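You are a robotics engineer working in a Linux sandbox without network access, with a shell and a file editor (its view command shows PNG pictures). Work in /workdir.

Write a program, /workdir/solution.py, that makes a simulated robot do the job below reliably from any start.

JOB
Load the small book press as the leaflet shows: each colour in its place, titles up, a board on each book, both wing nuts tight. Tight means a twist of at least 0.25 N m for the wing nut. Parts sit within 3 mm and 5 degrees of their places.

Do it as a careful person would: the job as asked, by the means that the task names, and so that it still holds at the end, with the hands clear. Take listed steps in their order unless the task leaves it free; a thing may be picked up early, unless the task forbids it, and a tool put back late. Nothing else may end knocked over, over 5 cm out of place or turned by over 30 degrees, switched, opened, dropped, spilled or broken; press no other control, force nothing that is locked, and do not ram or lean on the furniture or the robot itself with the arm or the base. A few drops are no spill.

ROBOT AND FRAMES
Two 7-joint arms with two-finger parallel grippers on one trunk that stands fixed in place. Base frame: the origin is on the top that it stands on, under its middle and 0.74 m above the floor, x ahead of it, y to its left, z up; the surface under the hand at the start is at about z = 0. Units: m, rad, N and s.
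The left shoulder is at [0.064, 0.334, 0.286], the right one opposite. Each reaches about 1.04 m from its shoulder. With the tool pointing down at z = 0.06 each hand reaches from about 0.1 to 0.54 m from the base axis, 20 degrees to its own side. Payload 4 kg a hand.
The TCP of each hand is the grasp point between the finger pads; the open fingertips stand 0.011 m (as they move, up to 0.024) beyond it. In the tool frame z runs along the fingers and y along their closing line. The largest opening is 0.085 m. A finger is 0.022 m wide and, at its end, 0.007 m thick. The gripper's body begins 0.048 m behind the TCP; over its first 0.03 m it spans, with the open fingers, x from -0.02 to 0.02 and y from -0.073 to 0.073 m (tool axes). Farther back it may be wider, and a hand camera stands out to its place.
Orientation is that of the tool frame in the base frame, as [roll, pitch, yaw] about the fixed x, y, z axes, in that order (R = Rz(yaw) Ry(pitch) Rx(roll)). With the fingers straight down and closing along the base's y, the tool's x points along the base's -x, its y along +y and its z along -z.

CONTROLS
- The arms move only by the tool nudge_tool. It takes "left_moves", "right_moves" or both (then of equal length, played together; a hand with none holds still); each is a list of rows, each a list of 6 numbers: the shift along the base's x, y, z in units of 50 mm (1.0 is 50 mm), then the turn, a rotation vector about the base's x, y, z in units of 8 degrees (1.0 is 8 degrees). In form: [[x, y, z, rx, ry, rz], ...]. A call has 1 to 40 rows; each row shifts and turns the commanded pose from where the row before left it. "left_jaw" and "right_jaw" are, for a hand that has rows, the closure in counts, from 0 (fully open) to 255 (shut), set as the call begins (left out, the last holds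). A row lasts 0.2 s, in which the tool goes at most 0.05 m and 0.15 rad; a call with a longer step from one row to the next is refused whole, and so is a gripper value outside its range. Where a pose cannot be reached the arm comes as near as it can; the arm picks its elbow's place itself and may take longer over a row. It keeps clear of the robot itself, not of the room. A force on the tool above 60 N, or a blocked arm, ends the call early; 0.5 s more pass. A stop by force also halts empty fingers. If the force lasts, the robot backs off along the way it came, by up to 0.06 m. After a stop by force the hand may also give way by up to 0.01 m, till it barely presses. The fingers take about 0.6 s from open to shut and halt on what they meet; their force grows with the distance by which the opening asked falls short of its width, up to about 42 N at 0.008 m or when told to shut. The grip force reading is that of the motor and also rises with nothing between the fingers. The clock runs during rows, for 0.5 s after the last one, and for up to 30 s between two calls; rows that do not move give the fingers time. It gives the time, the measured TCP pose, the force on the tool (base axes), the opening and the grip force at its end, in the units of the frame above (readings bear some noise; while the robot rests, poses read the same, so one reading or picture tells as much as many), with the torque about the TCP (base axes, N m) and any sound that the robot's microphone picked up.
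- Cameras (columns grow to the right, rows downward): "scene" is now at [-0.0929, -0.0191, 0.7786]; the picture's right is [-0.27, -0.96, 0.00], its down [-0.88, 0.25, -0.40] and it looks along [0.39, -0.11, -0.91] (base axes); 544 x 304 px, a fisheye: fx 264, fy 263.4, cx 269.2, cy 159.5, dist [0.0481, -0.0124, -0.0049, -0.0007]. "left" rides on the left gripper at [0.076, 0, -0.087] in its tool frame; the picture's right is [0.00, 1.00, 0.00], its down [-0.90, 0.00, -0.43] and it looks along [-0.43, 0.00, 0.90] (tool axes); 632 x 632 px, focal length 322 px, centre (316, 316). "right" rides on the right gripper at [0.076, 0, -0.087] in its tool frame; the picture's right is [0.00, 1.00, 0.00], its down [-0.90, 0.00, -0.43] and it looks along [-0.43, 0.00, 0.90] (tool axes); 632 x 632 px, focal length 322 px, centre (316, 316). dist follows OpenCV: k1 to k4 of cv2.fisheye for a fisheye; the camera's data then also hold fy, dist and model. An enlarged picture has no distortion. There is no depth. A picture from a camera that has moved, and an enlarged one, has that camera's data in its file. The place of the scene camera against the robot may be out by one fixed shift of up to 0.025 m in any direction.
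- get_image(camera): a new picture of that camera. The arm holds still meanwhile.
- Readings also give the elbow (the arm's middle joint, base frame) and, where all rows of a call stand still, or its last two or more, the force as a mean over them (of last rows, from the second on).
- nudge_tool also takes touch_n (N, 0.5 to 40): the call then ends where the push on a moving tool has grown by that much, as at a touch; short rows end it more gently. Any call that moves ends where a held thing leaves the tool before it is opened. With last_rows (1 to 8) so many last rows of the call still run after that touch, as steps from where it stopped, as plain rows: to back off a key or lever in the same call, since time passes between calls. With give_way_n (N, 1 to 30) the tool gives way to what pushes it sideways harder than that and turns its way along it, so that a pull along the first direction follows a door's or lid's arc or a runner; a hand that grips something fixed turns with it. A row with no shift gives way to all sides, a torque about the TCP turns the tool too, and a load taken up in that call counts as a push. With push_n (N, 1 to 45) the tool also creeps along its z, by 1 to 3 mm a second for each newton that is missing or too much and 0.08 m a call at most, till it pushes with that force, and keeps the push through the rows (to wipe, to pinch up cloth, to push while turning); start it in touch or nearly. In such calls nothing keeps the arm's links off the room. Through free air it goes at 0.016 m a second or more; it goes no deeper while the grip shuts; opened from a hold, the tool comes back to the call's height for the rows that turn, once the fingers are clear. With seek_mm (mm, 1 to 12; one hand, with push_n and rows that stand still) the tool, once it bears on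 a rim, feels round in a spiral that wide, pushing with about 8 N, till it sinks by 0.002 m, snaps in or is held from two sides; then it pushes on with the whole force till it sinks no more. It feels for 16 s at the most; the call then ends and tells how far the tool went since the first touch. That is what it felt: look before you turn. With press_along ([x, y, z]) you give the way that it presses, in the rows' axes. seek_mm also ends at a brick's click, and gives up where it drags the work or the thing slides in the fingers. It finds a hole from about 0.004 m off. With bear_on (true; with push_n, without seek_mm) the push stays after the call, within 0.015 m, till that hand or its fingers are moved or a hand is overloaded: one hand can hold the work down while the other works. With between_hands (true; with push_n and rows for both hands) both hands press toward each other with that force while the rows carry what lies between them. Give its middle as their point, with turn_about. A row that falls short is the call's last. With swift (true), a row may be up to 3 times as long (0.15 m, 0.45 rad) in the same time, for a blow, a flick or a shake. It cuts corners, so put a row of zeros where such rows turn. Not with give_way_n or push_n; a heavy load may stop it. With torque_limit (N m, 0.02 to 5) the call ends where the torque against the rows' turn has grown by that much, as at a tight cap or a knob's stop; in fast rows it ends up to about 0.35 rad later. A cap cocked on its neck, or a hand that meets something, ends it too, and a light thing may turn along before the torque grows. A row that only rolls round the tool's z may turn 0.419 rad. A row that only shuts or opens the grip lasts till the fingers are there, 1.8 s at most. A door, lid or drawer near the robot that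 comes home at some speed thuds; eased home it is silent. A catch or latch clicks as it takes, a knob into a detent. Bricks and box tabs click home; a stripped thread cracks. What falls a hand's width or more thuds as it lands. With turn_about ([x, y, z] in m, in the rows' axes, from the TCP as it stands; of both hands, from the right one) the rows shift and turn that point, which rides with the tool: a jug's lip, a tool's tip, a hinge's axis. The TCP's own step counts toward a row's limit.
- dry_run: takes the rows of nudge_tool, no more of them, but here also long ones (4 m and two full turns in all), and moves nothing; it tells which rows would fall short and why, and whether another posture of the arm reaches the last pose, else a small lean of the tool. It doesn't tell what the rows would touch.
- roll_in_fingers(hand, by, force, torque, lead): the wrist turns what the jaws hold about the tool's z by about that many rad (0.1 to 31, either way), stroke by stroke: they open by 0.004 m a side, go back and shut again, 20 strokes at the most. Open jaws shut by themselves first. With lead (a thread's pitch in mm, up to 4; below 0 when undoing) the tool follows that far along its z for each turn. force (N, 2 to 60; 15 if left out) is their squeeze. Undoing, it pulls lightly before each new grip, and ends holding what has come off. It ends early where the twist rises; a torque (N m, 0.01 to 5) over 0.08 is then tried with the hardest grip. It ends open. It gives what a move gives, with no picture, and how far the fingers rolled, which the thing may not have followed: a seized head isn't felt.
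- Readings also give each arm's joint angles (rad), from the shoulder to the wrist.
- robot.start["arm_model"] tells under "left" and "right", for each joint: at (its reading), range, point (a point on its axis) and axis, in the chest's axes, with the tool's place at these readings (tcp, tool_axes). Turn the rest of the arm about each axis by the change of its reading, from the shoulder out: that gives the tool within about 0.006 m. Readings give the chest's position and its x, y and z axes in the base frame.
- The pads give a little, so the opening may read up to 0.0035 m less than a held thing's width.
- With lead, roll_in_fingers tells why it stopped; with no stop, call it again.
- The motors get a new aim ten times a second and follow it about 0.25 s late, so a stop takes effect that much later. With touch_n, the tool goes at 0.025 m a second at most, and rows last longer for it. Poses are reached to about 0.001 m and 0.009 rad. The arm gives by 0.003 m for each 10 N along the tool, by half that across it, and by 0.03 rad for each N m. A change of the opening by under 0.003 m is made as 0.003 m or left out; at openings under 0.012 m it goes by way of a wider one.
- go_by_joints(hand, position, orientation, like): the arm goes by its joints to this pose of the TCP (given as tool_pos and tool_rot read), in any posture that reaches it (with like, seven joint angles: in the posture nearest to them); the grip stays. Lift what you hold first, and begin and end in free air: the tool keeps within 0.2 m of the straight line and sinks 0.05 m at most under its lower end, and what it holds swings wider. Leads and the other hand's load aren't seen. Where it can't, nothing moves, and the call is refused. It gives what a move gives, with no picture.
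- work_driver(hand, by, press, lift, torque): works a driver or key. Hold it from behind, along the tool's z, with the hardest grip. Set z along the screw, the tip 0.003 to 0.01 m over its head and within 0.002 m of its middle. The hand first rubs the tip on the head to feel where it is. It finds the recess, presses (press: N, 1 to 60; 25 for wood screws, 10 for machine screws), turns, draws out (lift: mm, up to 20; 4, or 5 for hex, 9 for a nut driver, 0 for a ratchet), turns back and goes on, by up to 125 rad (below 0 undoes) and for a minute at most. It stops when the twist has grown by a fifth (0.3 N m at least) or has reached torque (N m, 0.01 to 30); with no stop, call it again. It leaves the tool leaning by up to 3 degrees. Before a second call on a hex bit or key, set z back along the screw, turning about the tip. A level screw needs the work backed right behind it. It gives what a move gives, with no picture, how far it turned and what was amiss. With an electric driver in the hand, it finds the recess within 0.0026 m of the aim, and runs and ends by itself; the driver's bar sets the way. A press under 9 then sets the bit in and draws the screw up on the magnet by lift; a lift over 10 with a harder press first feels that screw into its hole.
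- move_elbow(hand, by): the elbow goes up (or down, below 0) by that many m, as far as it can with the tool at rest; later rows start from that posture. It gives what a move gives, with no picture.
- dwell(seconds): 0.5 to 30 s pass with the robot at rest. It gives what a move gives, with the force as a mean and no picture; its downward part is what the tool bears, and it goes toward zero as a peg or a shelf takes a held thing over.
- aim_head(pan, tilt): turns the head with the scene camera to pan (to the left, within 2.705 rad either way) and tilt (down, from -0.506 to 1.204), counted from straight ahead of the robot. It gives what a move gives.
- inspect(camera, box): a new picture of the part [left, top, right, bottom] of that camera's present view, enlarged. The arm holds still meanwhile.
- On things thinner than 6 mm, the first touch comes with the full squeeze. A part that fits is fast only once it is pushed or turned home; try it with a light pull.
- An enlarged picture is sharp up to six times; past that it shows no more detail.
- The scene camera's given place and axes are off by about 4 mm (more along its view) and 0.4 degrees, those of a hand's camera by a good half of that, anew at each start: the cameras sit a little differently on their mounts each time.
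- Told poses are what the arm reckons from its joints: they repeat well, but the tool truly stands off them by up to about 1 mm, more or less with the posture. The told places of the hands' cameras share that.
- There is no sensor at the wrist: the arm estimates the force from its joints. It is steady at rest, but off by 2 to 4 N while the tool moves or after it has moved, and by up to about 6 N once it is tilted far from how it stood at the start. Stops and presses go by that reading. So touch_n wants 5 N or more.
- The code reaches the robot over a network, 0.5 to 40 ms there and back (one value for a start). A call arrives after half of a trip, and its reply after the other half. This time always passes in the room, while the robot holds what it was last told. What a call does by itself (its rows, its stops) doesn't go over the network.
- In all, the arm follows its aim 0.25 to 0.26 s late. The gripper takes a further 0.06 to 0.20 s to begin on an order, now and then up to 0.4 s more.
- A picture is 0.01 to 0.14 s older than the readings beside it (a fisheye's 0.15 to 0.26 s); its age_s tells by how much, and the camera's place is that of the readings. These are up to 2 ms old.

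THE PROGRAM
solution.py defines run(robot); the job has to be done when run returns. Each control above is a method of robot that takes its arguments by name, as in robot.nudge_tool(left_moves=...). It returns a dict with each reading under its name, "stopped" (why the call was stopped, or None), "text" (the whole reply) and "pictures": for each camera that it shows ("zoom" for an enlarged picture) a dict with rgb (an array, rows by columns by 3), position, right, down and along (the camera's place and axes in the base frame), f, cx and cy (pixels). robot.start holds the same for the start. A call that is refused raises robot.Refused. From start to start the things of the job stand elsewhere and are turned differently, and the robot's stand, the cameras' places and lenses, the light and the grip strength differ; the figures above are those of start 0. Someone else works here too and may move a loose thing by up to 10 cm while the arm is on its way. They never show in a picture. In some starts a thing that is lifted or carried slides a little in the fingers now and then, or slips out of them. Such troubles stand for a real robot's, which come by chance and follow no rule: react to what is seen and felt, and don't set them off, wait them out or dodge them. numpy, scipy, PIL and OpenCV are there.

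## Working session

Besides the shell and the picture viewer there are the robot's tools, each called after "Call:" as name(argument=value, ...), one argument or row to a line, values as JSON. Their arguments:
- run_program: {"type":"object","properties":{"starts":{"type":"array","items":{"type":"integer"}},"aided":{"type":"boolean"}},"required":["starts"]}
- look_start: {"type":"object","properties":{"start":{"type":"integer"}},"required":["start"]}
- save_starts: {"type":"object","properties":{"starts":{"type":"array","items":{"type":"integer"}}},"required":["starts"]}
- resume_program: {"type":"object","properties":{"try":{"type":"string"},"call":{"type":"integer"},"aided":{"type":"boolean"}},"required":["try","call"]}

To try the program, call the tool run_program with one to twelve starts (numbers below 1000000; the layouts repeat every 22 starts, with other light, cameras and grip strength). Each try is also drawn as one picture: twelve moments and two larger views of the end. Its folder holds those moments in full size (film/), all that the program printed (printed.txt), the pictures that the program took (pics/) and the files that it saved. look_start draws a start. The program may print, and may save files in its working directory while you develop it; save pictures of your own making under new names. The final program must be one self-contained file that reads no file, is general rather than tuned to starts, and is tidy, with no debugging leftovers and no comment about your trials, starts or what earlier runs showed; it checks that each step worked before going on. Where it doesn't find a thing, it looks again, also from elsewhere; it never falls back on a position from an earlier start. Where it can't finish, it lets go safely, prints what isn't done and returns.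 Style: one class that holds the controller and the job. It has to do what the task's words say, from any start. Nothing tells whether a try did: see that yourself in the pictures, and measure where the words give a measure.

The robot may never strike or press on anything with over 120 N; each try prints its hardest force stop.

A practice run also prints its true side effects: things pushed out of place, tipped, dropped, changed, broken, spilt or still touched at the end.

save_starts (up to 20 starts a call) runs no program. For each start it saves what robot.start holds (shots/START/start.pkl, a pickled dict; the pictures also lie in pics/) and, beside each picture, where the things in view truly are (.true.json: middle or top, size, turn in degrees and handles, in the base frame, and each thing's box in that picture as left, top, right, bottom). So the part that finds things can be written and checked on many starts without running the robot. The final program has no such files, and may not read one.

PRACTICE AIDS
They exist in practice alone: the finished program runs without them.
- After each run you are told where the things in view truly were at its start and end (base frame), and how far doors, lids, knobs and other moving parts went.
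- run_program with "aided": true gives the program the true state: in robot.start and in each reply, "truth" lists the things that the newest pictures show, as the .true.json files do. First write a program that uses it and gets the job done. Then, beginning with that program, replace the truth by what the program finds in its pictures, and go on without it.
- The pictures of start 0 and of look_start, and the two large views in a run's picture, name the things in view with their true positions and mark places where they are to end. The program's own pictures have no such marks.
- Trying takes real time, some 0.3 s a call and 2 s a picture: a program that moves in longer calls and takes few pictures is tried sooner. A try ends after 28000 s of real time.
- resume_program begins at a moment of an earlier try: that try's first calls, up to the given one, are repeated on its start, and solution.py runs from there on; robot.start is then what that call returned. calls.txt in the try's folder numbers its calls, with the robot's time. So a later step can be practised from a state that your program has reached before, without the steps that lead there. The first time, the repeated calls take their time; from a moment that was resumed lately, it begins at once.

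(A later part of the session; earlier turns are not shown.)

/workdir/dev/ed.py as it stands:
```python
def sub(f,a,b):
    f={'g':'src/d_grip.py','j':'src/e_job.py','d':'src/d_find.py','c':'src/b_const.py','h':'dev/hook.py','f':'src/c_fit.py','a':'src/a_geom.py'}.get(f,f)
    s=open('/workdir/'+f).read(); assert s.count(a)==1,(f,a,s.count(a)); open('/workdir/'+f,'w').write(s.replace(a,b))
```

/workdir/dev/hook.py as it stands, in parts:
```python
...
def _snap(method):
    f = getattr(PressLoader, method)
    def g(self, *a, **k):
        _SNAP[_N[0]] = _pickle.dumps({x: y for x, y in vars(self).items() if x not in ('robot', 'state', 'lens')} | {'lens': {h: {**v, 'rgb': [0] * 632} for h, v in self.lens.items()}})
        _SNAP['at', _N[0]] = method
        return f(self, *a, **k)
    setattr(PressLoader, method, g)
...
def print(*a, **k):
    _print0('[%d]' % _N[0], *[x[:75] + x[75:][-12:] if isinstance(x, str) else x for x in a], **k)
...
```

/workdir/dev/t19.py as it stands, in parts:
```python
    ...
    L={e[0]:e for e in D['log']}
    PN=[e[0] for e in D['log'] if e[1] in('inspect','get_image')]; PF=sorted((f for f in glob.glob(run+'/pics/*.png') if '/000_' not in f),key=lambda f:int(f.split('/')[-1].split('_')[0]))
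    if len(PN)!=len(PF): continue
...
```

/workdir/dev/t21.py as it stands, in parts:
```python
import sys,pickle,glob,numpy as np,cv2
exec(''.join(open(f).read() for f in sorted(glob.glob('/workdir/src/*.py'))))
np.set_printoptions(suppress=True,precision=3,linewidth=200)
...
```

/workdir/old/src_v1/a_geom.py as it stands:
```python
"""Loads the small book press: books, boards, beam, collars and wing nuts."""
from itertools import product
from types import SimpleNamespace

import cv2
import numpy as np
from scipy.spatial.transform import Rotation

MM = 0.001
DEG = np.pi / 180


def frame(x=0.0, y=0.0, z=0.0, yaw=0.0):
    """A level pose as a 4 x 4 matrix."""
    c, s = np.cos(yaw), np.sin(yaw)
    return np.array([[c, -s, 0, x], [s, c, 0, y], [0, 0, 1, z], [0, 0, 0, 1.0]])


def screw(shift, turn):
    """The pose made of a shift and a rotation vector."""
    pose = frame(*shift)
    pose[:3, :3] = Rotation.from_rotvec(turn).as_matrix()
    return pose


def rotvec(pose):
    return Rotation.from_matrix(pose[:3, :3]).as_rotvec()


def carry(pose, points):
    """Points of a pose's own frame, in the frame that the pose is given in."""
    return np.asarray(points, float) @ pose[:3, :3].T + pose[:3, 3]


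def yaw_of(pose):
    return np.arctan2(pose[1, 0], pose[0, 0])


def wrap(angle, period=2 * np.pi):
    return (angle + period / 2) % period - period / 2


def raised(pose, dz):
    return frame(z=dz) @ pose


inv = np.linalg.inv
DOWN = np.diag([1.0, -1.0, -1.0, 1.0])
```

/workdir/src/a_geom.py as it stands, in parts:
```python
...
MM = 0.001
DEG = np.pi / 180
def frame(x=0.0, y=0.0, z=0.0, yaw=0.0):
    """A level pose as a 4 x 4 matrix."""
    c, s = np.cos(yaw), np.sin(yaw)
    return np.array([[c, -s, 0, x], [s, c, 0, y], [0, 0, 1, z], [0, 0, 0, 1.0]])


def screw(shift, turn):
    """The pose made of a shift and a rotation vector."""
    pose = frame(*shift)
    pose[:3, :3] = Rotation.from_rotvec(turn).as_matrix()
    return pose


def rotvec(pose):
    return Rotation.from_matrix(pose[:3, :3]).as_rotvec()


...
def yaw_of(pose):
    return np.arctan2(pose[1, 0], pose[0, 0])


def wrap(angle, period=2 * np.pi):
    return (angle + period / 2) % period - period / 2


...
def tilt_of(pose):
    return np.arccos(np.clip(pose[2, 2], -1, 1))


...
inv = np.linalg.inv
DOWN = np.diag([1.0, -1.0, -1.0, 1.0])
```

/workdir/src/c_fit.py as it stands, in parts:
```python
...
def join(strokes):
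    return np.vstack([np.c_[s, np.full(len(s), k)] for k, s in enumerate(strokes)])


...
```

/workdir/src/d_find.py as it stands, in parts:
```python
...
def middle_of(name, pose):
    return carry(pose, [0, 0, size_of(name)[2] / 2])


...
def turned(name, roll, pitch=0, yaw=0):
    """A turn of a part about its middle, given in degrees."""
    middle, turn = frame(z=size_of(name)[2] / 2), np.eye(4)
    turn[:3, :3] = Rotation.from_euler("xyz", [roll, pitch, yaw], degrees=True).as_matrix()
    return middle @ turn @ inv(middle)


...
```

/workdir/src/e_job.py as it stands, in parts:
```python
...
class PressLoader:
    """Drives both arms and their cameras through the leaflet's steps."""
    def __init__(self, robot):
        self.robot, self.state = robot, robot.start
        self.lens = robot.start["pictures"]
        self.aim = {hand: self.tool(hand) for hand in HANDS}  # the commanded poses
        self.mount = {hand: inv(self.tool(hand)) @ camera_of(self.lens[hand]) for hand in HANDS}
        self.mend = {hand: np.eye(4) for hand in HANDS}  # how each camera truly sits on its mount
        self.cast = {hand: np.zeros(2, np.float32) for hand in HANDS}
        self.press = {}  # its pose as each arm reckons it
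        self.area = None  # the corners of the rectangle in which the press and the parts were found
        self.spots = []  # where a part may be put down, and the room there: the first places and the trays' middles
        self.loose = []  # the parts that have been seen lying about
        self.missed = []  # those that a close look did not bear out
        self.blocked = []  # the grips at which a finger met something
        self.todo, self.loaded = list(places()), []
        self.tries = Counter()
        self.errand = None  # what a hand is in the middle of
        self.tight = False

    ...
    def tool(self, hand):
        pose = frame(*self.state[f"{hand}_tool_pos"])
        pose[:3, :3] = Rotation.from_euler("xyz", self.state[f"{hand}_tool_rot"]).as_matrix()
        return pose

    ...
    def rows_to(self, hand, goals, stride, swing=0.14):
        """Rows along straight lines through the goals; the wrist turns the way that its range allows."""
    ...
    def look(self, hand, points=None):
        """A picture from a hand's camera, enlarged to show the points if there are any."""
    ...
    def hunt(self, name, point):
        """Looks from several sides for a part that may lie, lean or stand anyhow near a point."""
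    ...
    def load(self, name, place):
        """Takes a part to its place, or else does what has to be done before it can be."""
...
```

Call:
run_program(
  starts=[16],
  aided=true,
)

```text
start 16: the program ran to its end; ended at 1591 s after 708 calls; force stops 0; side effects: none; picture: runs/030_start16/film.png
truly, at the start (base frame, m): small book press middle [0.372, -0.116, 0.066], turned -85.0 degrees; miniature book middle [0.37, 0.17, 0.011], turned -88.0 degrees; pressing board middle [0.255, -0.332, 0.009], turned -93.0 degrees; miniature book middle [0.272, 0.252, 0.011], turned -93.0 degrees; pressing board middle [0.253, -0.414, 0.009], turned -90.0 degrees; miniature book middle [0.272, 0.088, 0.011], turned -89.0 degrees; pressing board middle [0.251, -0.496, 0.009], turned -88.0 degrees; miniature book middle [0.37, 0.088, 0.011], turned -88.0 degrees; pressing board middle [0.353, -0.334, 0.009], turned -93.0 degrees; miniature book middle [0.272, 0.17, 0.011], turned -93.0 degrees; pressing board middle [0.351, -0.416, 0.009], turned -90.0 degrees; miniature book middle [0.37, 0.252, 0.011], turned -89.0 degrees; pressing board middle [0.349, -0.498, 0.009], turned -88.0 degrees; press beam middle [0.434, -0.418, 0.013], turned -91.0 degrees; steel collar middle [0.45, 0.195, 0.009], turned -90.0 degrees; steel collar middle [0.45, 0.145, 0.009], turned -90.0 degrees
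truly, at the end (base frame, m): small book press middle [0.372, -0.116, 0.066], turned -85.0 degrees; miniature book middle [0.369, -0.073, 0.029], turned -85.0 degrees; pressing board middle [0.377, -0.158, 0.041], turned -85.0 degrees; miniature book middle [0.377, -0.157, 0.029], turned -84.0 degrees; pressing board middle [0.253, -0.414, 0.009], turned -90.0 degrees; miniature book middle [0.369, -0.073, 0.052], turned -84.0 degrees; pressing board middle [0.377, -0.157, 0.063], turned -85.0 degrees; miniature book middle [0.376, -0.158, 0.052], turned -85.0 degrees; pressing board middle [0.37, -0.074, 0.041], turned -85.0 degrees; miniature book middle [0.369, 0.169, 0.04], turned 152.0 degrees; pressing board middle [0.333, -0.417, 0.041], turned 180.0 degrees; miniature book middle [0.37, 0.252, 0.011], turned -89.0 degrees; pressing board middle [0.369, -0.073, 0.063], turned -85.0 degrees; press beam middle [0.434, -0.418, 0.013], turned -91.0 degrees; steel collar middle [0.45, 0.195, 0.009], turned -90.0 degrees; steel collar middle [0.45, 0.145, 0.009], turned -90.0 degrees
0.24  0.02 ]
[76] hunt red [0.378 0.24 ] 7s [([0.378, 0.24, 0.019], 1, 0.98)]
[116] STAGED blue lean [0.271 0.21  0.019]
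[128] hunt blue [0.275 0.21 ] 5s []
[139] survey 0s 15 least merit 0.66
[151] hunt blue [ 0.351 -0.498] 10s []
[158] hunt blue [ 0.351 -0.347] 5s []
[167] hunt blue [ 0.351 -0.197] 4s []
[175] hunt blue [ 0.351 -0.046] 4s []
[185] hunt blue [0.351 0.104] 16s [([0.271, 0.211, 0.014], 17, 0.89)]
[195] Setback: the blue is not where it was seen.
[207] hunt blue [0.277 0.211] 5s [([0.281, 0.242, 0.004], 0, 0.77)]
[249] STAGED board on [ 0.343 -0.404  0.014]
[263] hunt board [ 0.343 -0.403] 7s [([0.344, -0.402, 0.013], 1, 0.96)]
[306] STAGED board lean [ 0.254 -0.374  0.013]
[320] hunt board [ 0.258 -0.372] 7s [([0.254, -0.373, 0.01], 11, 0.84)]
[364] STAGED green [(90, 0), (-90, 0)] [0.267 0.082 0.04 ]
[380] hunt green [0.277 0.101] 9s [([0.266, 0.081, 0.04], 90, 0.91)]
[401] rearrange green True
[413] hunt green [0.277 0.099] 8s [([0.27, 0.087, 0.004], 0, 0.93)]
[453] STAGED yellow [(0, 90), (0, -90)] [0.373 0.176 0.031]
[465] hunt yellow [0.363 0.16 ] 7s [([0.372, 0.177, 0.03], 90, 0.81)]
[486] rearrange yellow True
[498] hunt yellow [0.368 0.097] 10s [([0.368, 0.087, 0.005], 0, 0.91)]
[539] STAGED board [(90, 0), (-90, 0)] [ 0.334 -0.422  0.04 ]
[551] hunt board [ 0.333 -0.402] 7s [([0.333, -0.421, 0.042], 90, 0.82)]
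[578] CANNOT STAGE board [(0, 90), (0, -90)]
[614] STAGED purple [(90, 0), (-90, 0), (0, 90), (0, -90)] [0.351 0.176 0.039]
[618] Setback: the left hand did not get to its aim (out of reach).
[623] survey 0s 8 least merit 0.66
[629] hunt purple [ 0.351 -0.498] 5s []
[635] hunt purple [ 0.351 -0.347] 5s []
[641] hunt purple [ 0.351 -0.197] 4s []
[648] hunt purple [ 0.351 -0.046] 5s []
[658] hunt purple [0.351 0.104] 7s [([0.351, 0.176, 0.039], 91, 0.67)]
[673] STAGED purple [(180, 0)] [0.369 0.17  0.019]
[676] Setback: the left hand did not get to its aim (out of reach).
[681] survey 0s 9 least merit 0.66
[703] rearrange purple True
[706] Setback: the left hand did not get to its aim (out of reach).
[708] Not done: load the purple, load the black, load the board, load the board, e wing nuts.
Jl14 | Jl23 | Jl136 | Jl140 | Jl147 | Jl152 | Jl159 | Jr161 | Jr169 | Jl187 | Jl234 | Jl252 | Jl259 | Jl264 | Jl271 | boa -0.1,1.8/0.3/0.81 | Jl291 | Jl309 | Jl316 | Jl321 | Jl328 | Jr349 | Jr599 | Jr617 | Jr620 | Jl678 | Jl708 least confirms [(0.4, 'blu', 195), (0.62, 'boa', 532), (0.82, 'boa', 276), (0.82, 'boa', 296)]
calls 708 cpu 177
```

```bash
cd /workdir && python3 dev/rep.py 030_start16 l 608 620 | cut -c1-200; python3 dev/rep.py 030_start16 l 668 708 | cut -c1-200; python3 - <<'E'
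import pickle
D=pickle.load(open('/workdir/runs/030_start16/log.pkl','rb'))
for n,name,k,r in D['log']:
    if n in (618,676,706): print(n,[l for l in r['text'].split('\n') if 'reach' in l or 'left_joint' in l])
E
python3 dev/rep.py 030_start16 c3 120 122 124 126 128 195
```

```text
608 l 3 d [0. 0. 0.] [0. 0. 0.] {'left_jaw': 129} -> [285.8 168.   30.7] [179.9  44.8  -3.3] w51.8 F [0.2, -0.4, 1.2] T [-0.24, -0.06, 0.1] 
609 l 22 d [ 52.3 -15.  160.3] [ 57.8 -80.1  40.2] {} -> [338.  152.2 190.9] [-179.8  -45.3   59.8] w51.8 F [-0.9, -0.4, -1.2] T [0.15, -0.21, 0.16] 
610 l 2 d [0.  0.9 0. ] [-0.1 -0.1 -0. ] {} -> [337.4 153.1 190.6] [179.5 -45.2  60.3] w51.8 F [-0.4, -0.7, -1.2] T [0.15, -0.11, 0.24] 
611 l 19 d [  0.6   0.  -85.5] [0.2 0.3 0. ] {'touch_n': 10} -> [337.7 153.5 104.5] [-179.8  -45.2   59.8] w51.8 F [0.3, -1.4, 0.1] T [0.11, -0.14, 0.4] 
612 l 28 d [  0.  -0. -53.] [-0. -0.  0.] {'touch_n': 7} -> [337.6 152.9  54.3] [-179.8  -45.2   59.9] w51.8 F [1.1, -1.2, 1.9] T [0.01, 0.02, 0.38] stopped in row 28 (left hand): the force on the too
613 l 3 d [0. 0. 0.] [0. 0. 0.] {'left_jaw': 69} -> [337.6 152.9  54.3] [-179.8  -45.2   59.9] w61.9 F [1.4, -0.8, 0.9] T [0.02, 0.03, 0.39] 
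614 l 7 d [ -8.8 -15.4  17.6] [ 0. -0.  0.] {} -> [329.  137.6  71.4] [-179.9  -45.2   59.9] w61.9 F [0.8, -0.8, 0.1] T [0.12, -0.05, 0.45] 
615 l 3 d [0. 0. 0.] [0. 0. 0.] {'left_jaw': 69} -> [329.  137.8  71.3] [-179.8  -45.2   59.9] w61.9 F [0.8, -0.8, 0.1] T [0.12, -0.05, 0.45] 
616 l 5 d [ 0.  0. 70.] [-0.  0. -0.] {} -> [328.7 137.4 141.9] [-179.9  -45.2   59.9] w61.9 F [-1.0, -0.8, 0.7] T [0.09, -0.28, 0.11] 
617 go_by_joints  
618 l 32 d [-7.2  9.3 48.1] [  92.2   -8.2 -194.2] {'left_jaw': 0} -> [326.7 139.4 190.2] [-173.4  -55.8    0.5] w85.0 F [-0.3, -0.2, -0.2] T [0.17, -0.38, 0.34] 
619 l 11 d [ 3.3 74.8 79.8] [-6.3 55.7 -3.7] {'left_jaw': 0} -> [330.  214.7 270.2] [-180.    -0.4   -0.1] w85.0 F [1.3, -0.7, 0.4] T [0.07, -0.12, 0.05] 
620 go_by_joints  
668 l 19 d [ -0.3 -23.1 134.4] [ 62.1 -66.  -17.9] {} -> [356.  160.9 190.5] [-179.9  -45.2   32.1] w51.8 F [0.2, -0.6, 0.2] T [0.18, -0.19, 0.33] 
669 l 2 d [0.  0.6 0. ] [-0.2  0.2 -0.2] {} -> [356.6 162.2 190.3] [179.7 -44.6  32.4] w51.8 F [-1.1, -1.3, 0.1] T [0.1, -0.47, 0.4] 
670 l 24 d [  -0.6   -0.7 -111.2] [ 0.3 -0.2 -0.1] {'touch_n': 10} -> [356.6 162.1  79.9] [-180.   -45.    31.8] w51.8 F [-0.1, -1.4, -0.8] T [0.18, -0.28, 0.4] 
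671 l 28 d [  0.  -0. -53.] [-0. -0. -0.] {'touch_n': 7} -> [356.3 162.3  27.2] [-179.8  -45.7   31.7] w51.8 F [-1.1, -2.2, 3.7] T [0.5, -0.41, 0.46] 
672 l 3 d [0. 0. 0.] [0. 0. 0.] {'left_jaw': 69} -> [356.3 162.5  27.2] [-179.8  -45.8   31.7] w61.9 F [-0.3, -1.5, -1.3] T [0.37, -0.35, 0.51] 
673 l 6 d [-15.   -9.4  17.7] [-0. -0. -0.] {} -> [341.2 152.   43.1] [179.9 -45.3  31.9] w61.9 F [1.4, -1.1, -0.4] T [0.17, -0.1, 0.52] 
674 l 3 d [0. 0. 0.] [0. 0. 0.] {'left_jaw': 69} -> [341.2 152.1  43.1] [179.9 -45.3  31.9] w61.9 F [1.4, -1.1, -0.4] T [0.17, -0.1, 0.52] 
675 l 5 d [ 0.  0. 70.] [-0. -0. -0.] {} -> [341.6 152.5 113.6] [179.8 -45.1  31.9] w61.9 F [0.6, -0.5, 2.2] T [0.03, 0.02, 0.21] 
676 l 29 d [ 0.8  1.1 76.4] [  81.9   -9.  -166.3] {'left_jaw': 0} -> [341.7 151.5 190.1] [-175.8  -51.1    1.9] w85.0 F [-0.3, -1.3, 0.9] T [0.14, -0.24, 0.44] 
677 l 10 d [-11.7  62.7  79.9] [-4.7 51.  -3.5] {'left_jaw': 0} -> [329.9 214.4 270.1] [179.7   0.1   0. ] w85.0 F [0.5, -2.6, 3.0] T [0.24, -0.21, -0.03] 
678 go_by_joints  
679 get_image {'camera': 'left'} 
680 get_image {'camera': 'right'} 
681 inspect {'camera': 'left', 'box': [283, 127, 427, 271]} 
682 dry_run  
683 dry_run  
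684 dry_run  
685 dry_run  
686 dry_run  
687 dry_run  
688 dry_run  
689 dry_run  
690 l 23 d [ 26.6 -50.9 -79.9] [  70.6   -9.7 -133.7] {'left_jaw': 69} -> [355.6 163.8 189.8] [-179.7   45.  -148.3] w61.9 F [-0.4, -1.7, -0.6] T [0.3, -0.3, 0.29] 
691 l 2 d [ 1.1 -0.5  0. ] [ 0.2  0.1 -0.1] {} -> [356.6 163.8 189.8] [-179.7   44.9 -148.2] w61.9 F [-0.5, -1.4, -0.5] T [0.23, -0.32, 0.31] 
692 l 19 d [  0.1  -0.5 -89.8] [ 0.2  0.  -0.3] {'touch_n': 10} -> [356.8 164.2 100. ] [-179.7   44.9 -148.6] w61.9 F [0.4, -0.7, 0.9] T [0.14, -0.08, 0.31] 
693 inspect {'camera': 'left', 'box': [192, 83, 426, 317]} 
694 l 2 d [ 0.7  0.5 -0.8] [0.  0.1 0.1] {} -> [357.7 163.8  99.1] [ 179.7   44.7 -149. ] w61.9 F [0.8, -0.4, 0.8] T [-0.1, -0.05, 0.41] 
695 l 19 d [ -0.2   0.1 -69.8] [-0.1 -0.2  0.2] {'touch_n': 7} -> [357.9 164.1  28.6] [ 179.8   45.2 -148.8] w61.9 F [-0.8, -2.8, 0.6] T [0.41, -0.14, 0.45] 
696 inspect {'camera': 'left', 'box': [164, 205, 456, 497]} 
697 l 3 d [0. 0. 0.] [0. 0. 0.] {'left_jaw': 129} -> [357.9 164.1  28.8] [ 179.9   45.2 -148.8] w51.8 F [-0.5, -3.0, 1.4] T [0.36, -0.21, 0.42] 
698 l 37 d [  3.3  -9.7 160.7] [  15.5 -160.2  134.7] {} -> [360.9 155.1 190.1] [179.9 -44.3  61.8] w51.8 F [-0.3, 0.0, -1.0] T [0.07, -0.25, 0.13] 
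699 l 2 d [-0.1 -0.9  0. ] [ 0.3 -0.3 -0. ] {} -> [361.  155.1 189.9] [179.8 -44.7  61.8] w51.8 F [-0.3, 0.2, -1.3] T [0.05, -0.17, 0.19] 
700 l 18 d [ -0.2  -0.9 -83.7] [ 0.  -0.1  0. ] {'touch_n': 10} -> [360.5 153.3 106.6] [179.9 -44.8  61.8] w51.8 F [-0.9, -0.4, 2.0] T [-0.12, -0.12, 0.12] 
701 l 28 d [  0.   0. -53.] [-0.  0. -0.] {'touch_n': 7} -> [360.9 153.2  53.9] [180.  -45.3  61.7] w51.8 F [0.6, -0.6, 5.5] T [0.04, 0.09, 0.31] 
702 l 3 d [0. 0. 0.] [0. 0. 0.] {'left_jaw': 69} -> [360.8 153.3  54.1] [179.9 -45.2  61.8] w61.9 F [0.4, -0.4, 1.7] T [-0.05, 0.02, 0.26] 
703 l 6 d [ -8.4 -15.5  17.8] [-0.  0.  0.] {} -> [352.  137.6  70.2] [179.8 -45.2  61.8] w61.9 F [0.5, 0.6, 0.2] T [-0.05, -0.15, 0.22] 
704 l 3 d [0. 0. 0.] [0. 0. 0.] {'left_jaw': 69} -> [352.1 137.7  70.2] [179.8 -45.2  61.8] w61.9 F [0.4, 0.6, 0.2] T [-0.06, -0.14, 0.22] 
705 l 5 d [ 0.  0. 70.] [ 0. -0. -0.] {} -> [352.6 137.  140.7] [179.7 -45.   61.8] w61.9 F [-0.6, -0.5, -1.2] T [0.2, -0.24, 0.21] 
706 l 32 d [-7.3  8.9 49.3] [  91.9   -5.3 -194. ] {'left_jaw': 0} -> [349.8 139.3 189.6] [-174.5  -55.5    3.7] w85.0 F [1.2, -1.2, 0.7] T [0.18, -0.03, 0.36] 
707 l 10 d [-19.8  74.9  80.4] [-6.8 55.3 -5.8] {'left_jaw': 0} -> [330.2 213.9 269.9] [179.7   0.2  -0.6] w85.0 F [-0.2, -0.9, 1.7] T [0.15, -0.17, 0.06] 
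708 go_by_joints  
618 ['left_joint angles: [1.304, 0.431, -0.267, 2.529, 1.358, 1.121, -2.864]', 'left hand out of reach, approached as far as the arm can: row 11 (row 11: joint 4 at its end (1 is at the shoulder); short by 0.001 m and 0.122 rad)']
676 ['left_joint angles: [0.457, 0.908, -1.485, 2.531, 1.344, 1.881, -2.937]', 'left hand out of reach, approached as far as the arm can: row 8 (row 8: joint 4 at its end (1 is at the shoulder); short by 0.001 m and 0.07 rad)']
706 ['left_joint angles: [2.248, 0.703, 1.234, 2.529, 1.258, 0.302, -2.517]', 'left hand out of reach, approached as far as the arm can: row 11 (row 11: joint 4 at its end (1 is at the shoulder); short by 0.001 m and 0.14 rad)']
```

View /workdir/dev/m.png

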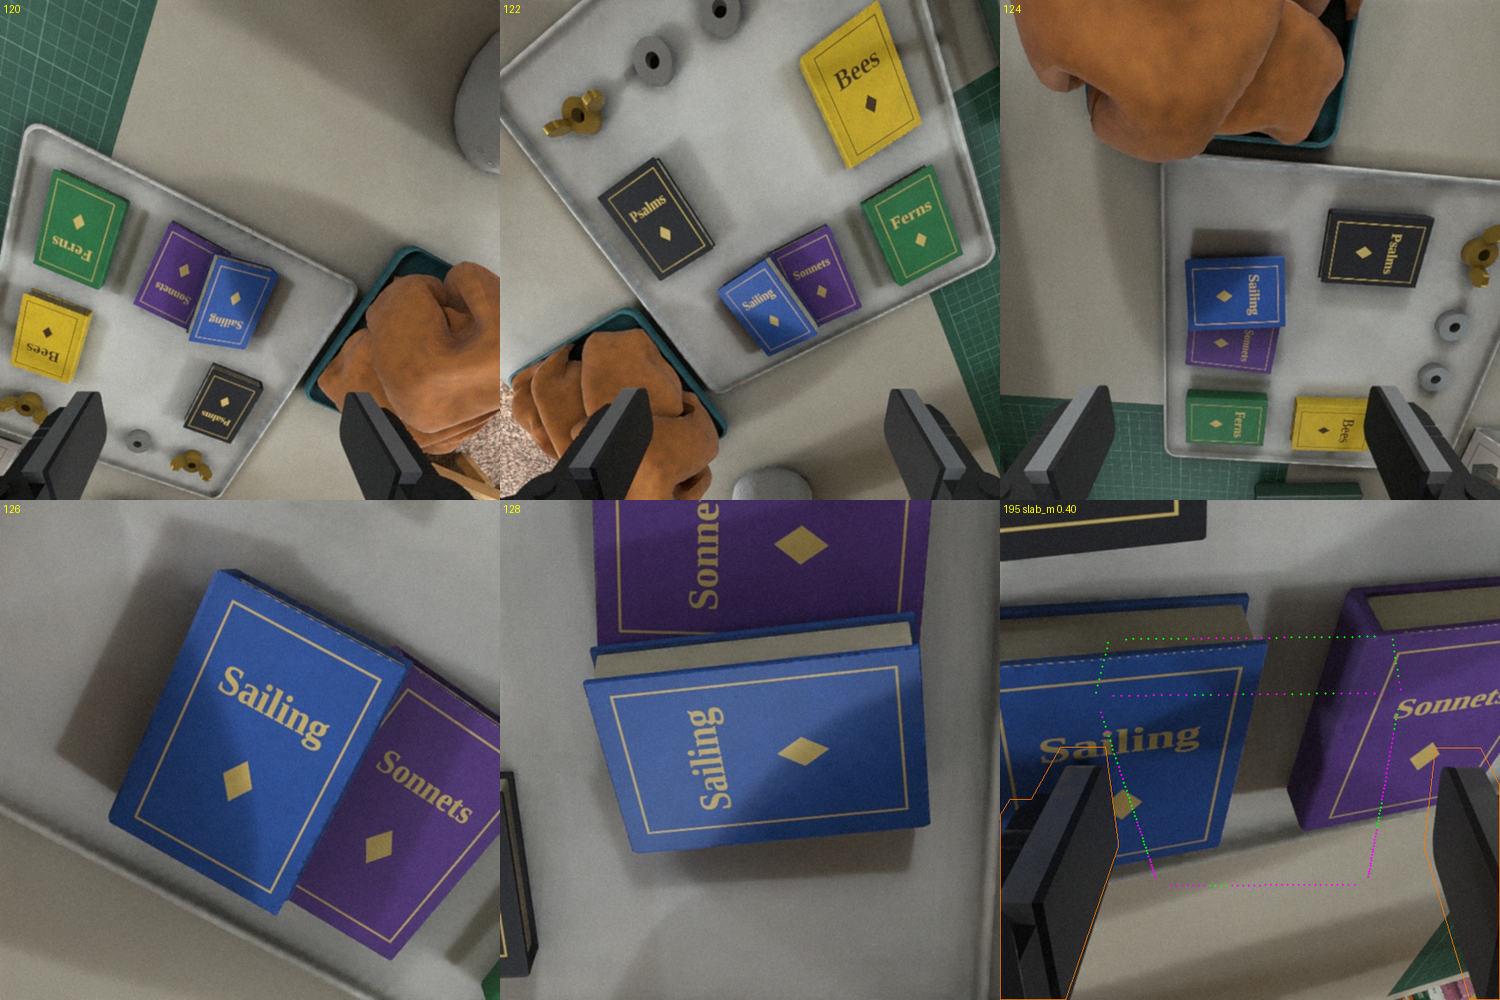

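```bash
cd /workdir && python3 - <<'E'
import sys,re; sys.path.insert(0,'dev')
from ed import sub
sub('j','''    def rows_to(self, hand, goals, stride, swing=0.14):''','''    def rows_to(self, hand, goals, stride, swing=0.12):''')
sub('j','''            lean = rotvec(goal @ inv(frame(yaw=turn) @ start))
            shift = goal[:3, 3] - start[:3, 3]
            n = int(max(np.linalg.norm(shift) / stride, np.hypot(turn, np.linalg.norm(lean)) / swing)) + 1
            poses = [screw([0, 0, 0], lean * k / n) @ frame(yaw=turn * k / n) for k in range(n + 1)]
''','''            first, last = lean_and_yaw(start), lean_and_yaw(goal)
            last[2] = first[2] + turn + wrap(last[2] - first[2] - turn)
            shift = goal[:3, 3] - start[:3, 3]
            n = int(max(np.linalg.norm(shift) / stride, np.linalg.norm(last - first) / swing)) + 1
            poses = [screw([0, 0, 0], [x, y, 0]) @ frame(yaw=yaw) for x, y, yaw in np.linspace(first, last, n + 1)]
''')
sub('g','''def from_shoulder(hand, tool):''','''def lean_and_yaw(tool):
    """How a tool leans about the base's x and y from pointing down, and how it is turned before that."""
    lean = np.cross([0, 0, -1], tool[:3, 2]) / np.sinc(tilt_of(tool @ DOWN) / np.pi)
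    return np.r_[lean[:2], yaw_of(screw([0, 0, 0], -lean) @ tool)]


def from_shoulder(hand, tool):''')
sub('j','''        low, high = self.area
        for x, y in product(np.array([0.5, 0, 1]), np.linspace(0, 1, 6)):
            if not any(part.name == name for part in self.loose):
                self.hunt(name, low + [x, y] * (high - low))
''','''        low, high = self.area
        points = low + np.array(list(product(np.linspace(0, 1, 3), np.linspace(0, 1, 6)))) * (high - low)
        for point in sorted(points, key=lambda point: np.linalg.norm(point - self.last_hunt)):
            if not any(part.name == name for part in self.loose):
                self.hunt(name, point)
''')
sub('j','''        point, half = np.clip(point[:2], *self.area), 0.12 if name == "beam" else 0.11
''','''        point, half = np.clip(point[:2], *self.area), 0.12 if name == "beam" else 0.11
        self.last_hunt = point
''')
sub('j','''        self.missed = []  # those''','''        self.last_hunt = np.zeros(2)  # where a lost part was last looked for
        self.missed = []  # those''')
E
cat > dev/replay.py <<'E'
"""Replays logged replies (with pictures) from a snapshot: the pictures come in their logged order."""
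import sys,pickle,glob,numpy as np,cv2
exec(''.join(open(f).read() for f in sorted(glob.glob('/workdir/src/*.py'))))
from PIL import Image
np.set_printoptions(suppress=True,precision=3,linewidth=200)
class Replay(PressLoader):
    def __init__(s,run,n):
        s.dir=glob.glob('/workdir/runs/'+run+'*')[0]; s.D=D=pickle.load(open(s.dir+'/log.pkl','rb'))
        n=max(k for k in D['snap'] if not isinstance(k,tuple) and k<=n)
        vars(s).update(pickle.loads(D['snap'][n])); s.n=n; s.L={e[0]:e for e in D['log']}
        s.PN=[e[0] for e in D['log'] if e[1] in('inspect','get_image')]
        s.PF=sorted((f for f in glob.glob(s.dir+'/pics/*.png') if '/000_' not in f),key=lambda f:int(f.split('/')[-1].split('_')[0]))[-len(s.PN):]
    def view(s,n):
        hand=s.L[n][2]['camera']; pic=dict(next(iter(s.L[n][3]['pictures'].values())))
        pic['rgb']=np.array(Image.open(s.PF[s.PN.index(n)]).convert('RGB'))
        m=n
        while not(isinstance(s.L[m][3],dict) and hand+'_tool_pos' in s.L[m][3]): m-=1
        s.state=s.L[m][3]
        s.robot=SimpleNamespace(get_image=lambda camera:{'pictures':{hand:pic}})
        return PressLoader.look(s,hand)
    def truth(s,n): return s.L[n][3].get('truth',[])
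    def orbit(s,hand,point,points,rolls=(0,0,0)):
        ns=[n for n in s.PN if n>s.n][:len(rolls)]; s.n=ns[-1]; print('orbit',ns)
        return [s.view(n) for n in ns]
def show(p): return '%s %s tilt %.0f yaw %.0f sup %.2f merit %.2f'%(p.name,middle_of(p.name,p.pose),tilt_of(p.pose)/DEG,yaw_of(p.pose)/DEG,p.support,p.merit)
E
cat > dev/t22.py <<'E'
exec(open('/workdir/dev/replay.py').read())
x=Replay(sys.argv[1],int(sys.argv[2])); name=sys.argv[3]; pt=np.array(eval(sys.argv[4]))
m0=measure; R=[]
def measure(views,name,pose,freedom,reach=4*MM):
    r=m0(views,name,pose,freedom,reach); R.append(r)
    if len(views)!=3: 
        for p in sorted(R[:-1],key=lambda p:-p.merit)[:6]: print('  ',show(p))
        print('verify',show(r)); R.clear()
    return r
n=[n for n in x.PN if n>x.n][0]
print([(t['centre'],t['tilt'],t['yaw']) for t in x.truth(n) if np.linalg.norm(np.array(t['centre'][:2])-pt)<0.07])
x.hunt(name,pt)
for p in sorted(R,key=lambda p:-p.merit)[:6]: print('  ',show(p))
E
python3 dev/t22.py 030_start16 116 blue "[0.275,0.21]"
```

```text
[([0.272, 0.213, 0.02], 17, -83.0), ([0.272, 0.17, 0.011], 0, -93.0)]
orbit [120, 122, 124]
orbit [126, 128]
   blue [0.271 0.213 0.022] tilt 25 yaw -83 sup 0.76 merit 0.76
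   blue [0.254 0.176 0.007] tilt 10 yaw 3 sup 0.40 merit 0.17
   blue [0.26  0.175 0.012] tilt 3 yaw -4 sup 0.58 merit 0.04
verify blue [0.277 0.213 0.022] tilt 24 yaw -83 sup 0.57 merit 0.56
```

```bash
cd /workdir && python3 - <<'E'
import sys,re; sys.path.insert(0,'dev')
from ed import sub
sub('j','''                part = measure(views, name, part.pose, [0.005, 0.005, 0.005, 0.1, 0.1, 0.1], 3 * MM)
''','''                part = max((measure(views, name, part.pose @ turned(name, *turn), [0.005, 0.005, 0.005, 0.1, 0.1, 0.1], 3 * MM)
                            for turn in product((0, -9, 9), repeat=2)), key=lambda each: each.support)
''')
sub('h','''for _m in ('load', 'recover', 'tighten'): _snap(_m)''','''for _m in ('load', 'recover', 'tighten'): _snap(_m)
_HUNTS = []; _hunt0 = PressLoader.hunt
def _hunt(self, name, point):
    _HUNTS.append([_N[0], name, point, _pickle.dumps({x: y for x, y in vars(self).items() if x not in ('robot', 'state', 'lens')})])
    _hunt0(self, name, point); _HUNTS[-1].append(_N[0])
PressLoader.hunt = _hunt''')
sub('h','''fits=_FITS,''','''fits=_FITS, hunts=_HUNTS,''')
E
python3 dev/t22.py 030_start16 116 blue "[0.275,0.21]"; python3 dev/t22.py 030_start16 453 yellow "[0.363,0.16]";  python3 dev/t22.py 030_start16 539 board "[0.333,-0.402]"; python3 dev/t22.py 030_start16 306 board "[0.258,-0.372]"
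```

```text
[([0.272, 0.213, 0.02], 17, -83.0), ([0.272, 0.17, 0.011], 0, -93.0)]
orbit [120, 122, 124]
orbit [126, 128]
   blue [0.271 0.213 0.022] tilt 25 yaw -83 sup 0.76 merit 0.76
   blue [0.254 0.176 0.007] tilt 10 yaw 3 sup 0.40 merit 0.17
   blue [0.26  0.175 0.012] tilt 3 yaw -4 sup 0.58 merit 0.04
verify blue [0.277 0.213 0.022] tilt 24 yaw -83 sup 0.57 merit 0.56
verify blue [0.272 0.21  0.022] tilt 32 yaw -82 sup 0.49 merit 0.49
verify blue [0.271 0.213 0.02 ] tilt 17 yaw -84 sup 0.95 merit 0.95
verify blue [0.271 0.213 0.02 ] tilt 17 yaw -84 sup 0.96 merit 0.96
verify blue [0.271 0.21  0.022] tilt 33 yaw -81 sup 0.50 merit 0.50
verify blue [0.271 0.213 0.02 ] tilt 17 yaw -84 sup 0.95 merit 0.95
verify blue [0.271 0.213 0.02 ] tilt 17 yaw -84 sup 0.95 merit 0.95
verify blue [0.277 0.211 0.025] tilt 33 yaw -87 sup 0.39 merit 0.39
verify blue [0.271 0.213 0.02 ] tilt 17 yaw -84 sup 0.95 merit 0.95
[([0.369, 0.171, 0.03], 90, -165.0)]
orbit [457, 459, 461]
orbit [463, 465]
   yellow [0.369 0.171 0.029] tilt 89 yaw -111 sup 0.88 merit 0.88
   yellow [0.441 0.109 0.029] tilt 87 yaw -20 sup 0.41 merit 0.40
   yellow [0.434 0.079 0.036] tilt 55 yaw -87 sup 0.40 merit 0.39
   yellow [0.442 0.071 0.029] tilt 58 yaw -0 sup 0.39 merit 0.37
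   yellow [0.37  0.252 0.011] tilt 0 yaw -89 sup 0.99 merit 0.00
   yellow [0.371 0.249 0.021] tilt 17 yaw -90 sup 0.56 merit 0.00
verify yellow [0.369 0.171 0.03 ] tilt 90 yaw 87 sup 0.81 merit 0.81
verify yellow [0.369 0.171 0.03 ] tilt 83 yaw -126 sup 0.28 merit 0.28
verify yellow [0.369 0.171 0.029] tilt 96 yaw 63 sup 0.51 merit 0.51
verify yellow [0.368 0.171 0.029] tilt 89 yaw -154 sup 0.32 merit 0.32
verify yellow [0.369 0.171 0.029] tilt 82 yaw -127 sup 0.20 merit 0.20
verify yellow [0.369 0.171 0.029] tilt 98 yaw 59 sup 0.28 merit 0.28
verify yellow [0.369 0.171 0.03 ] tilt 90 yaw 116 sup 0.36 merit 0.36
verify yellow [0.369 0.171 0.029] tilt 81 yaw -119 sup 0.27 merit 0.27
verify yellow [0.369 0.171 0.03 ] tilt 98 yaw 69 sup 0.36 merit 0.36
[([0.333, -0.417, 0.041], 90, 180.0)]
orbit [543, 545, 547]
orbit [549, 551]
   board [ 0.253 -0.413  0.008] tilt 0 yaw 90 sup 0.97 merit 0.97
   board [ 0.253 -0.413  0.008] tilt 0 yaw 90 sup 0.97 merit 0.97
   board [ 0.253 -0.413  0.008] tilt 0 yaw 90 sup 0.97 merit 0.97
   board [ 0.334 -0.416  0.041] tilt 90 yaw 180 sup 0.93 merit 0.93
   board [ 0.251 -0.495  0.008] tilt 0 yaw 92 sup 0.92 merit 0.92
   board [ 0.251 -0.495  0.008] tilt 0 yaw 92 sup 0.91 merit 0.91
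verify board [ 0.333 -0.417  0.042] tilt 90 yaw -180 sup 0.83 merit 0.83
verify board [ 0.334 -0.417  0.042] tilt 90 yaw 180 sup 0.81 merit 0.81
verify board [ 0.333 -0.417  0.042] tilt 90 yaw -180 sup 0.82 merit 0.82
verify board [ 0.333 -0.417  0.04 ] tilt 83 yaw 179 sup 0.30 merit 0.30
verify board [ 0.334 -0.417  0.041] tilt 82 yaw 172 sup 0.24 merit 0.24
verify board [ 0.334 -0.416  0.041] tilt 82 yaw -170 sup 0.20 merit 0.20
verify board [ 0.333 -0.417  0.042] tilt 98 yaw -180 sup 0.25 merit 0.25
verify board [ 0.334 -0.416  0.041] tilt 98 yaw 172 sup 0.22 merit 0.22
verify board [ 0.333 -0.416  0.041] tilt 99 yaw -171 sup 0.29 merit 0.29
[([0.254, -0.372, 0.015], 11, -79.0), ([0.253, -0.414, 0.009], 0, -90.0)]
orbit [311, 313, 315]
orbit [318, 320]
   board [ 0.351 -0.416  0.008] tilt 0 yaw 90 sup 1.00 merit 1.00
   board [ 0.254 -0.372  0.014] tilt 11 yaw 101 sup 0.98 merit 0.98
   board [ 0.347 -0.492  0.012] tilt 6 yaw 91 sup 0.74 merit 0.74
   board [ 0.351 -0.416  0.012] tilt 11 yaw 90 sup 0.69 merit 0.69
   board [ 0.347 -0.416  0.014] tilt 3 yaw 89 sup 0.66 merit 0.66
   board [ 0.253 -0.414  0.008] tilt 2 yaw 90 sup 0.63 merit 0.63
verify board [ 0.254 -0.372  0.014] tilt 11 yaw 101 sup 0.84 merit 0.84
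verify board [ 0.254 -0.371  0.016] tilt 7 yaw 101 sup 0.80 merit 0.80
verify board [ 0.254 -0.372  0.015] tilt 13 yaw 101 sup 0.97 merit 0.97
verify board [ 0.254 -0.372  0.015] tilt 11 yaw 101 sup 0.84 merit 0.84
verify board [ 0.254 -0.371  0.016] tilt 7 yaw 101 sup 0.84 merit 0.84
verify board [ 0.254 -0.372  0.015] tilt 13 yaw 101 sup 0.97 merit 0.97
verify board [ 0.254 -0.372  0.014] tilt 11 yaw 102 sup 0.73 merit 0.73
verify board [ 0.254 -0.371  0.015] tilt 10 yaw 101 sup 0.63 merit 0.63
verify board [ 0.254 -0.372  0.015] tilt 17 yaw 102 sup 0.61 merit 0.61
```

```bash
cd /workdir && ls && wc -l src/*.py dev/hook.py && cat build.sh && ls runs | tail -5
```

```text
__pycache__
build.sh
chaos.sh
dev
old
pics
runs
shots
solution.py
src
start0
   69 src/a_geom.py
   65 src/b_const.py
  146 src/c_fit.py
  410 src/d_find.py
  121 src/d_grip.py
  811 src/e_job.py
   84 dev/hook.py
 1706 total
#!/bin/bash
cd /workdir
cat src/*.py > solution.py
if [ "$1" != final ]; then cat dev/hook.py >> solution.py; fi
python3 -m py_compile solution.py && echo built
026_start17
027_start17
028_start17
029_start17
030_start16
```

```bash
cd /workdir && cat src/a_geom.py src/b_const.py
```

```text
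"""Loads the small book press: books, boards, beam, collars and wing nuts."""
import heapq
from collections import Counter
from contextlib import suppress
from functools import lru_cache
from itertools import product
from types import SimpleNamespace

import cv2
import numpy as np
from scipy.spatial.transform import Rotation

MM = 0.001
DEG = np.pi / 180


def frame(x=0.0, y=0.0, z=0.0, yaw=0.0):
    """A level pose as a 4 x 4 matrix."""
    c, s = np.cos(yaw), np.sin(yaw)
    return np.array([[c, -s, 0, x], [s, c, 0, y], [0, 0, 1, z], [0, 0, 0, 1.0]])


def screw(shift, turn):
    """The pose made of a shift and a rotation vector."""
    pose = frame(*shift)
    pose[:3, :3] = Rotation.from_rotvec(turn).as_matrix()
    return pose


def rotvec(pose):
    return Rotation.from_matrix(pose[:3, :3]).as_rotvec()


def angle_of(pose):
    return np.linalg.norm(rotvec(pose))


def carry(pose, points):
    """Points of a pose's own frame, in the frame that the pose is given in."""
    return np.asarray(points, float) @ pose[:3, :3].T + pose[:3, 3]


def yaw_of(pose):
    return np.arctan2(pose[1, 0], pose[0, 0])


def wrap(angle, period=2 * np.pi):
    return (angle + period / 2) % period - period / 2


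def raised(pose, dz):
    return frame(z=dz) @ pose


def level(pose):
    return frame(*pose[:3, 3], yaw_of(pose))


def tilt_of(pose):
    return np.arccos(np.clip(pose[2, 2], -1, 1))


def apart(a, b):
    """How far two poses lie from each other, seen from above."""
    return np.linalg.norm(a[:2, 3] - b[:2, 3])


inv = np.linalg.inv
DOWN = np.diag([1.0, -1.0, -1.0, 1.0])

# ---------------------------------------------------------------- the press and its parts
# A part's frame has its origin under its middle. The press's x runs from post to post and its
# y points to the fence; a book's y points to the head of its title.

BASE = np.array([240, 110, 22]) * MM
FENCE = np.array([150, 8, 30]) * MM
FENCE_Y = 43 * MM
PATCH = np.array([56.2, 76.2]) * MM
STACK_X = 42 * MM
POST_X, POST_TOP, POST_RADIUS, TIP_RADIUS = 102 * MM, 132 * MM, 4 * MM, 3 * MM
THREAD_PITCH, NUT_SEAT = 1.25 * MM, 118 * MM
HUB_RADIUS, HUB_HEIGHT = 10.4 * MM, 12 * MM
WING = np.array([[10.3, 4.3], [17.9, 7.1], [23.4, 17.1], [19.8, 24.6], [12.2, 23.2], [7.1, 12.0]]) * MM
SIZE = {"book": np.array([52, 72, 14]) * MM, "board": np.array([56, 74, 9]) * MM,
        "beam": np.array([236, 34, 18]) * MM, "collar": np.array([24, 24, 9]) * MM,
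        "nut": np.array([47, 20.8, 24.6]) * MM}

# The leaflet's layers from the bottom up, left and right as seen with the fence at the back.
LAYERS = [("red", "blue"), ("board", "board"), ("green", "yellow"), ("board", "board"),
          ("purple", "black"), ("board", "board")]
BOOKS = ("red", "blue", "green", "yellow", "purple", "black")
SLABS = ("book", "board")

# Colours as log(red / green) and log(blue / green), and how far glare or shade may scale them.
TINTS = {"red": (1.2, 0.0, 0.4, 1.4), "blue": (-0.62, 0.66, 0.4, 1.6),
         "green": (-0.95, -0.58, 0.4, 1.4), "yellow": (0.2, -1.25, 0.45, 1.6),
         "purple": (0.52, 0.88, 0.35, 1.4), "black": (-0.03, 0.12, 0.0, 1.6),
         "board": (0.14, -0.27, 0.55, 1.7), "beam": (0.46, -0.28, 0.45, 1.6),
         "collar": (0.04, -0.05, 0.0, 2.0), "nut": (0.27, -1.0, 0.5, 1.8),
         "base": (-0.36, -0.18, 0.3, 1.6), "fence": (0.31, -0.5, 0.5, 1.8)}
PAPER_TINT = np.array([0.04, -0.1])

# The turns (roll, pitch and yaw, in degrees) after which a part fits its place as before.
ALIKE = {"book": [(0, 0, 0)], "nut": [(0, 0, yaw) for yaw in range(0, 360, 30)],
         "collar": list(product((0, 180), [0], range(0, 360, 30))),
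         "board": list(product((0, 180), [0], (0, 180))), "beam": list(product((0, 180), [0], (0, 180)))}

# The rolls and pitches at which a part that has fallen is looked for.
SLAB_RESTS = [(0, 0), (25, 0), (55, 0), (90, 0), (0, 25), (0, 55), (0, 90)]
RESTS = {"book": SLAB_RESTS, "board": SLAB_RESTS, "beam": [(0, 0), (30, 0), (90, 0)],
         "collar": [(0, 0), (30, 0), (90, 0)],
         "nut": [(0, 0), (30, 0), (0, 30), (90, -20), (90, 0), (90, 20), (145, 0), (180, 0)]}

TRAY_FLOOR = 3 * MM  # about where the loose parts lie
PRINTED = 0.09  # the contrast from which fine strokes count as print
SURE = 0.5  # the share of its edges and colour from which a thing counts as seen
FULL = 0.92  # the share of its edges from which no other pose can fit a thing better
CERTAIN = 0.67  # the share of its edges that a close look must bear out before a part is reached for

TWIST_AIM = 0.8  # N m at which turning a nut ends, as the wrist reads it with its own friction
TWIST_TIGHT = 0.45  # N m by which that reading must fall when the fingers let go

# ---------------------------------------------------------------- the robot

HANDS = {"left": 1, "right": -1}
SHOULDER = np.array([0.062, 0.333, 0.286])
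WRIST_BACK = 0.3095  # from the TCP to the wrist's bend
WRIST_RANGE = (0.252, 0.722)  # from the shoulder to the wrist's bend
OPEN = 85 * MM
PAST_WINGS = 58 * MM  # an opening at which the fingers turn clear of a nut
CARRY_HEIGHT = 0.19  # of the TCP: what it holds then clears the posts
LOOK_HEIGHT = 0.07  # above a grip, for a close look
TIP_RISE = {"book": 2.5 * MM, "board": 1.8 * MM, "beam": 4 * MM, "collar": 1.5 * MM, "nut": 2.5 * MM}
NO_WAY = 10  # the cost from which a grip is of no use
```

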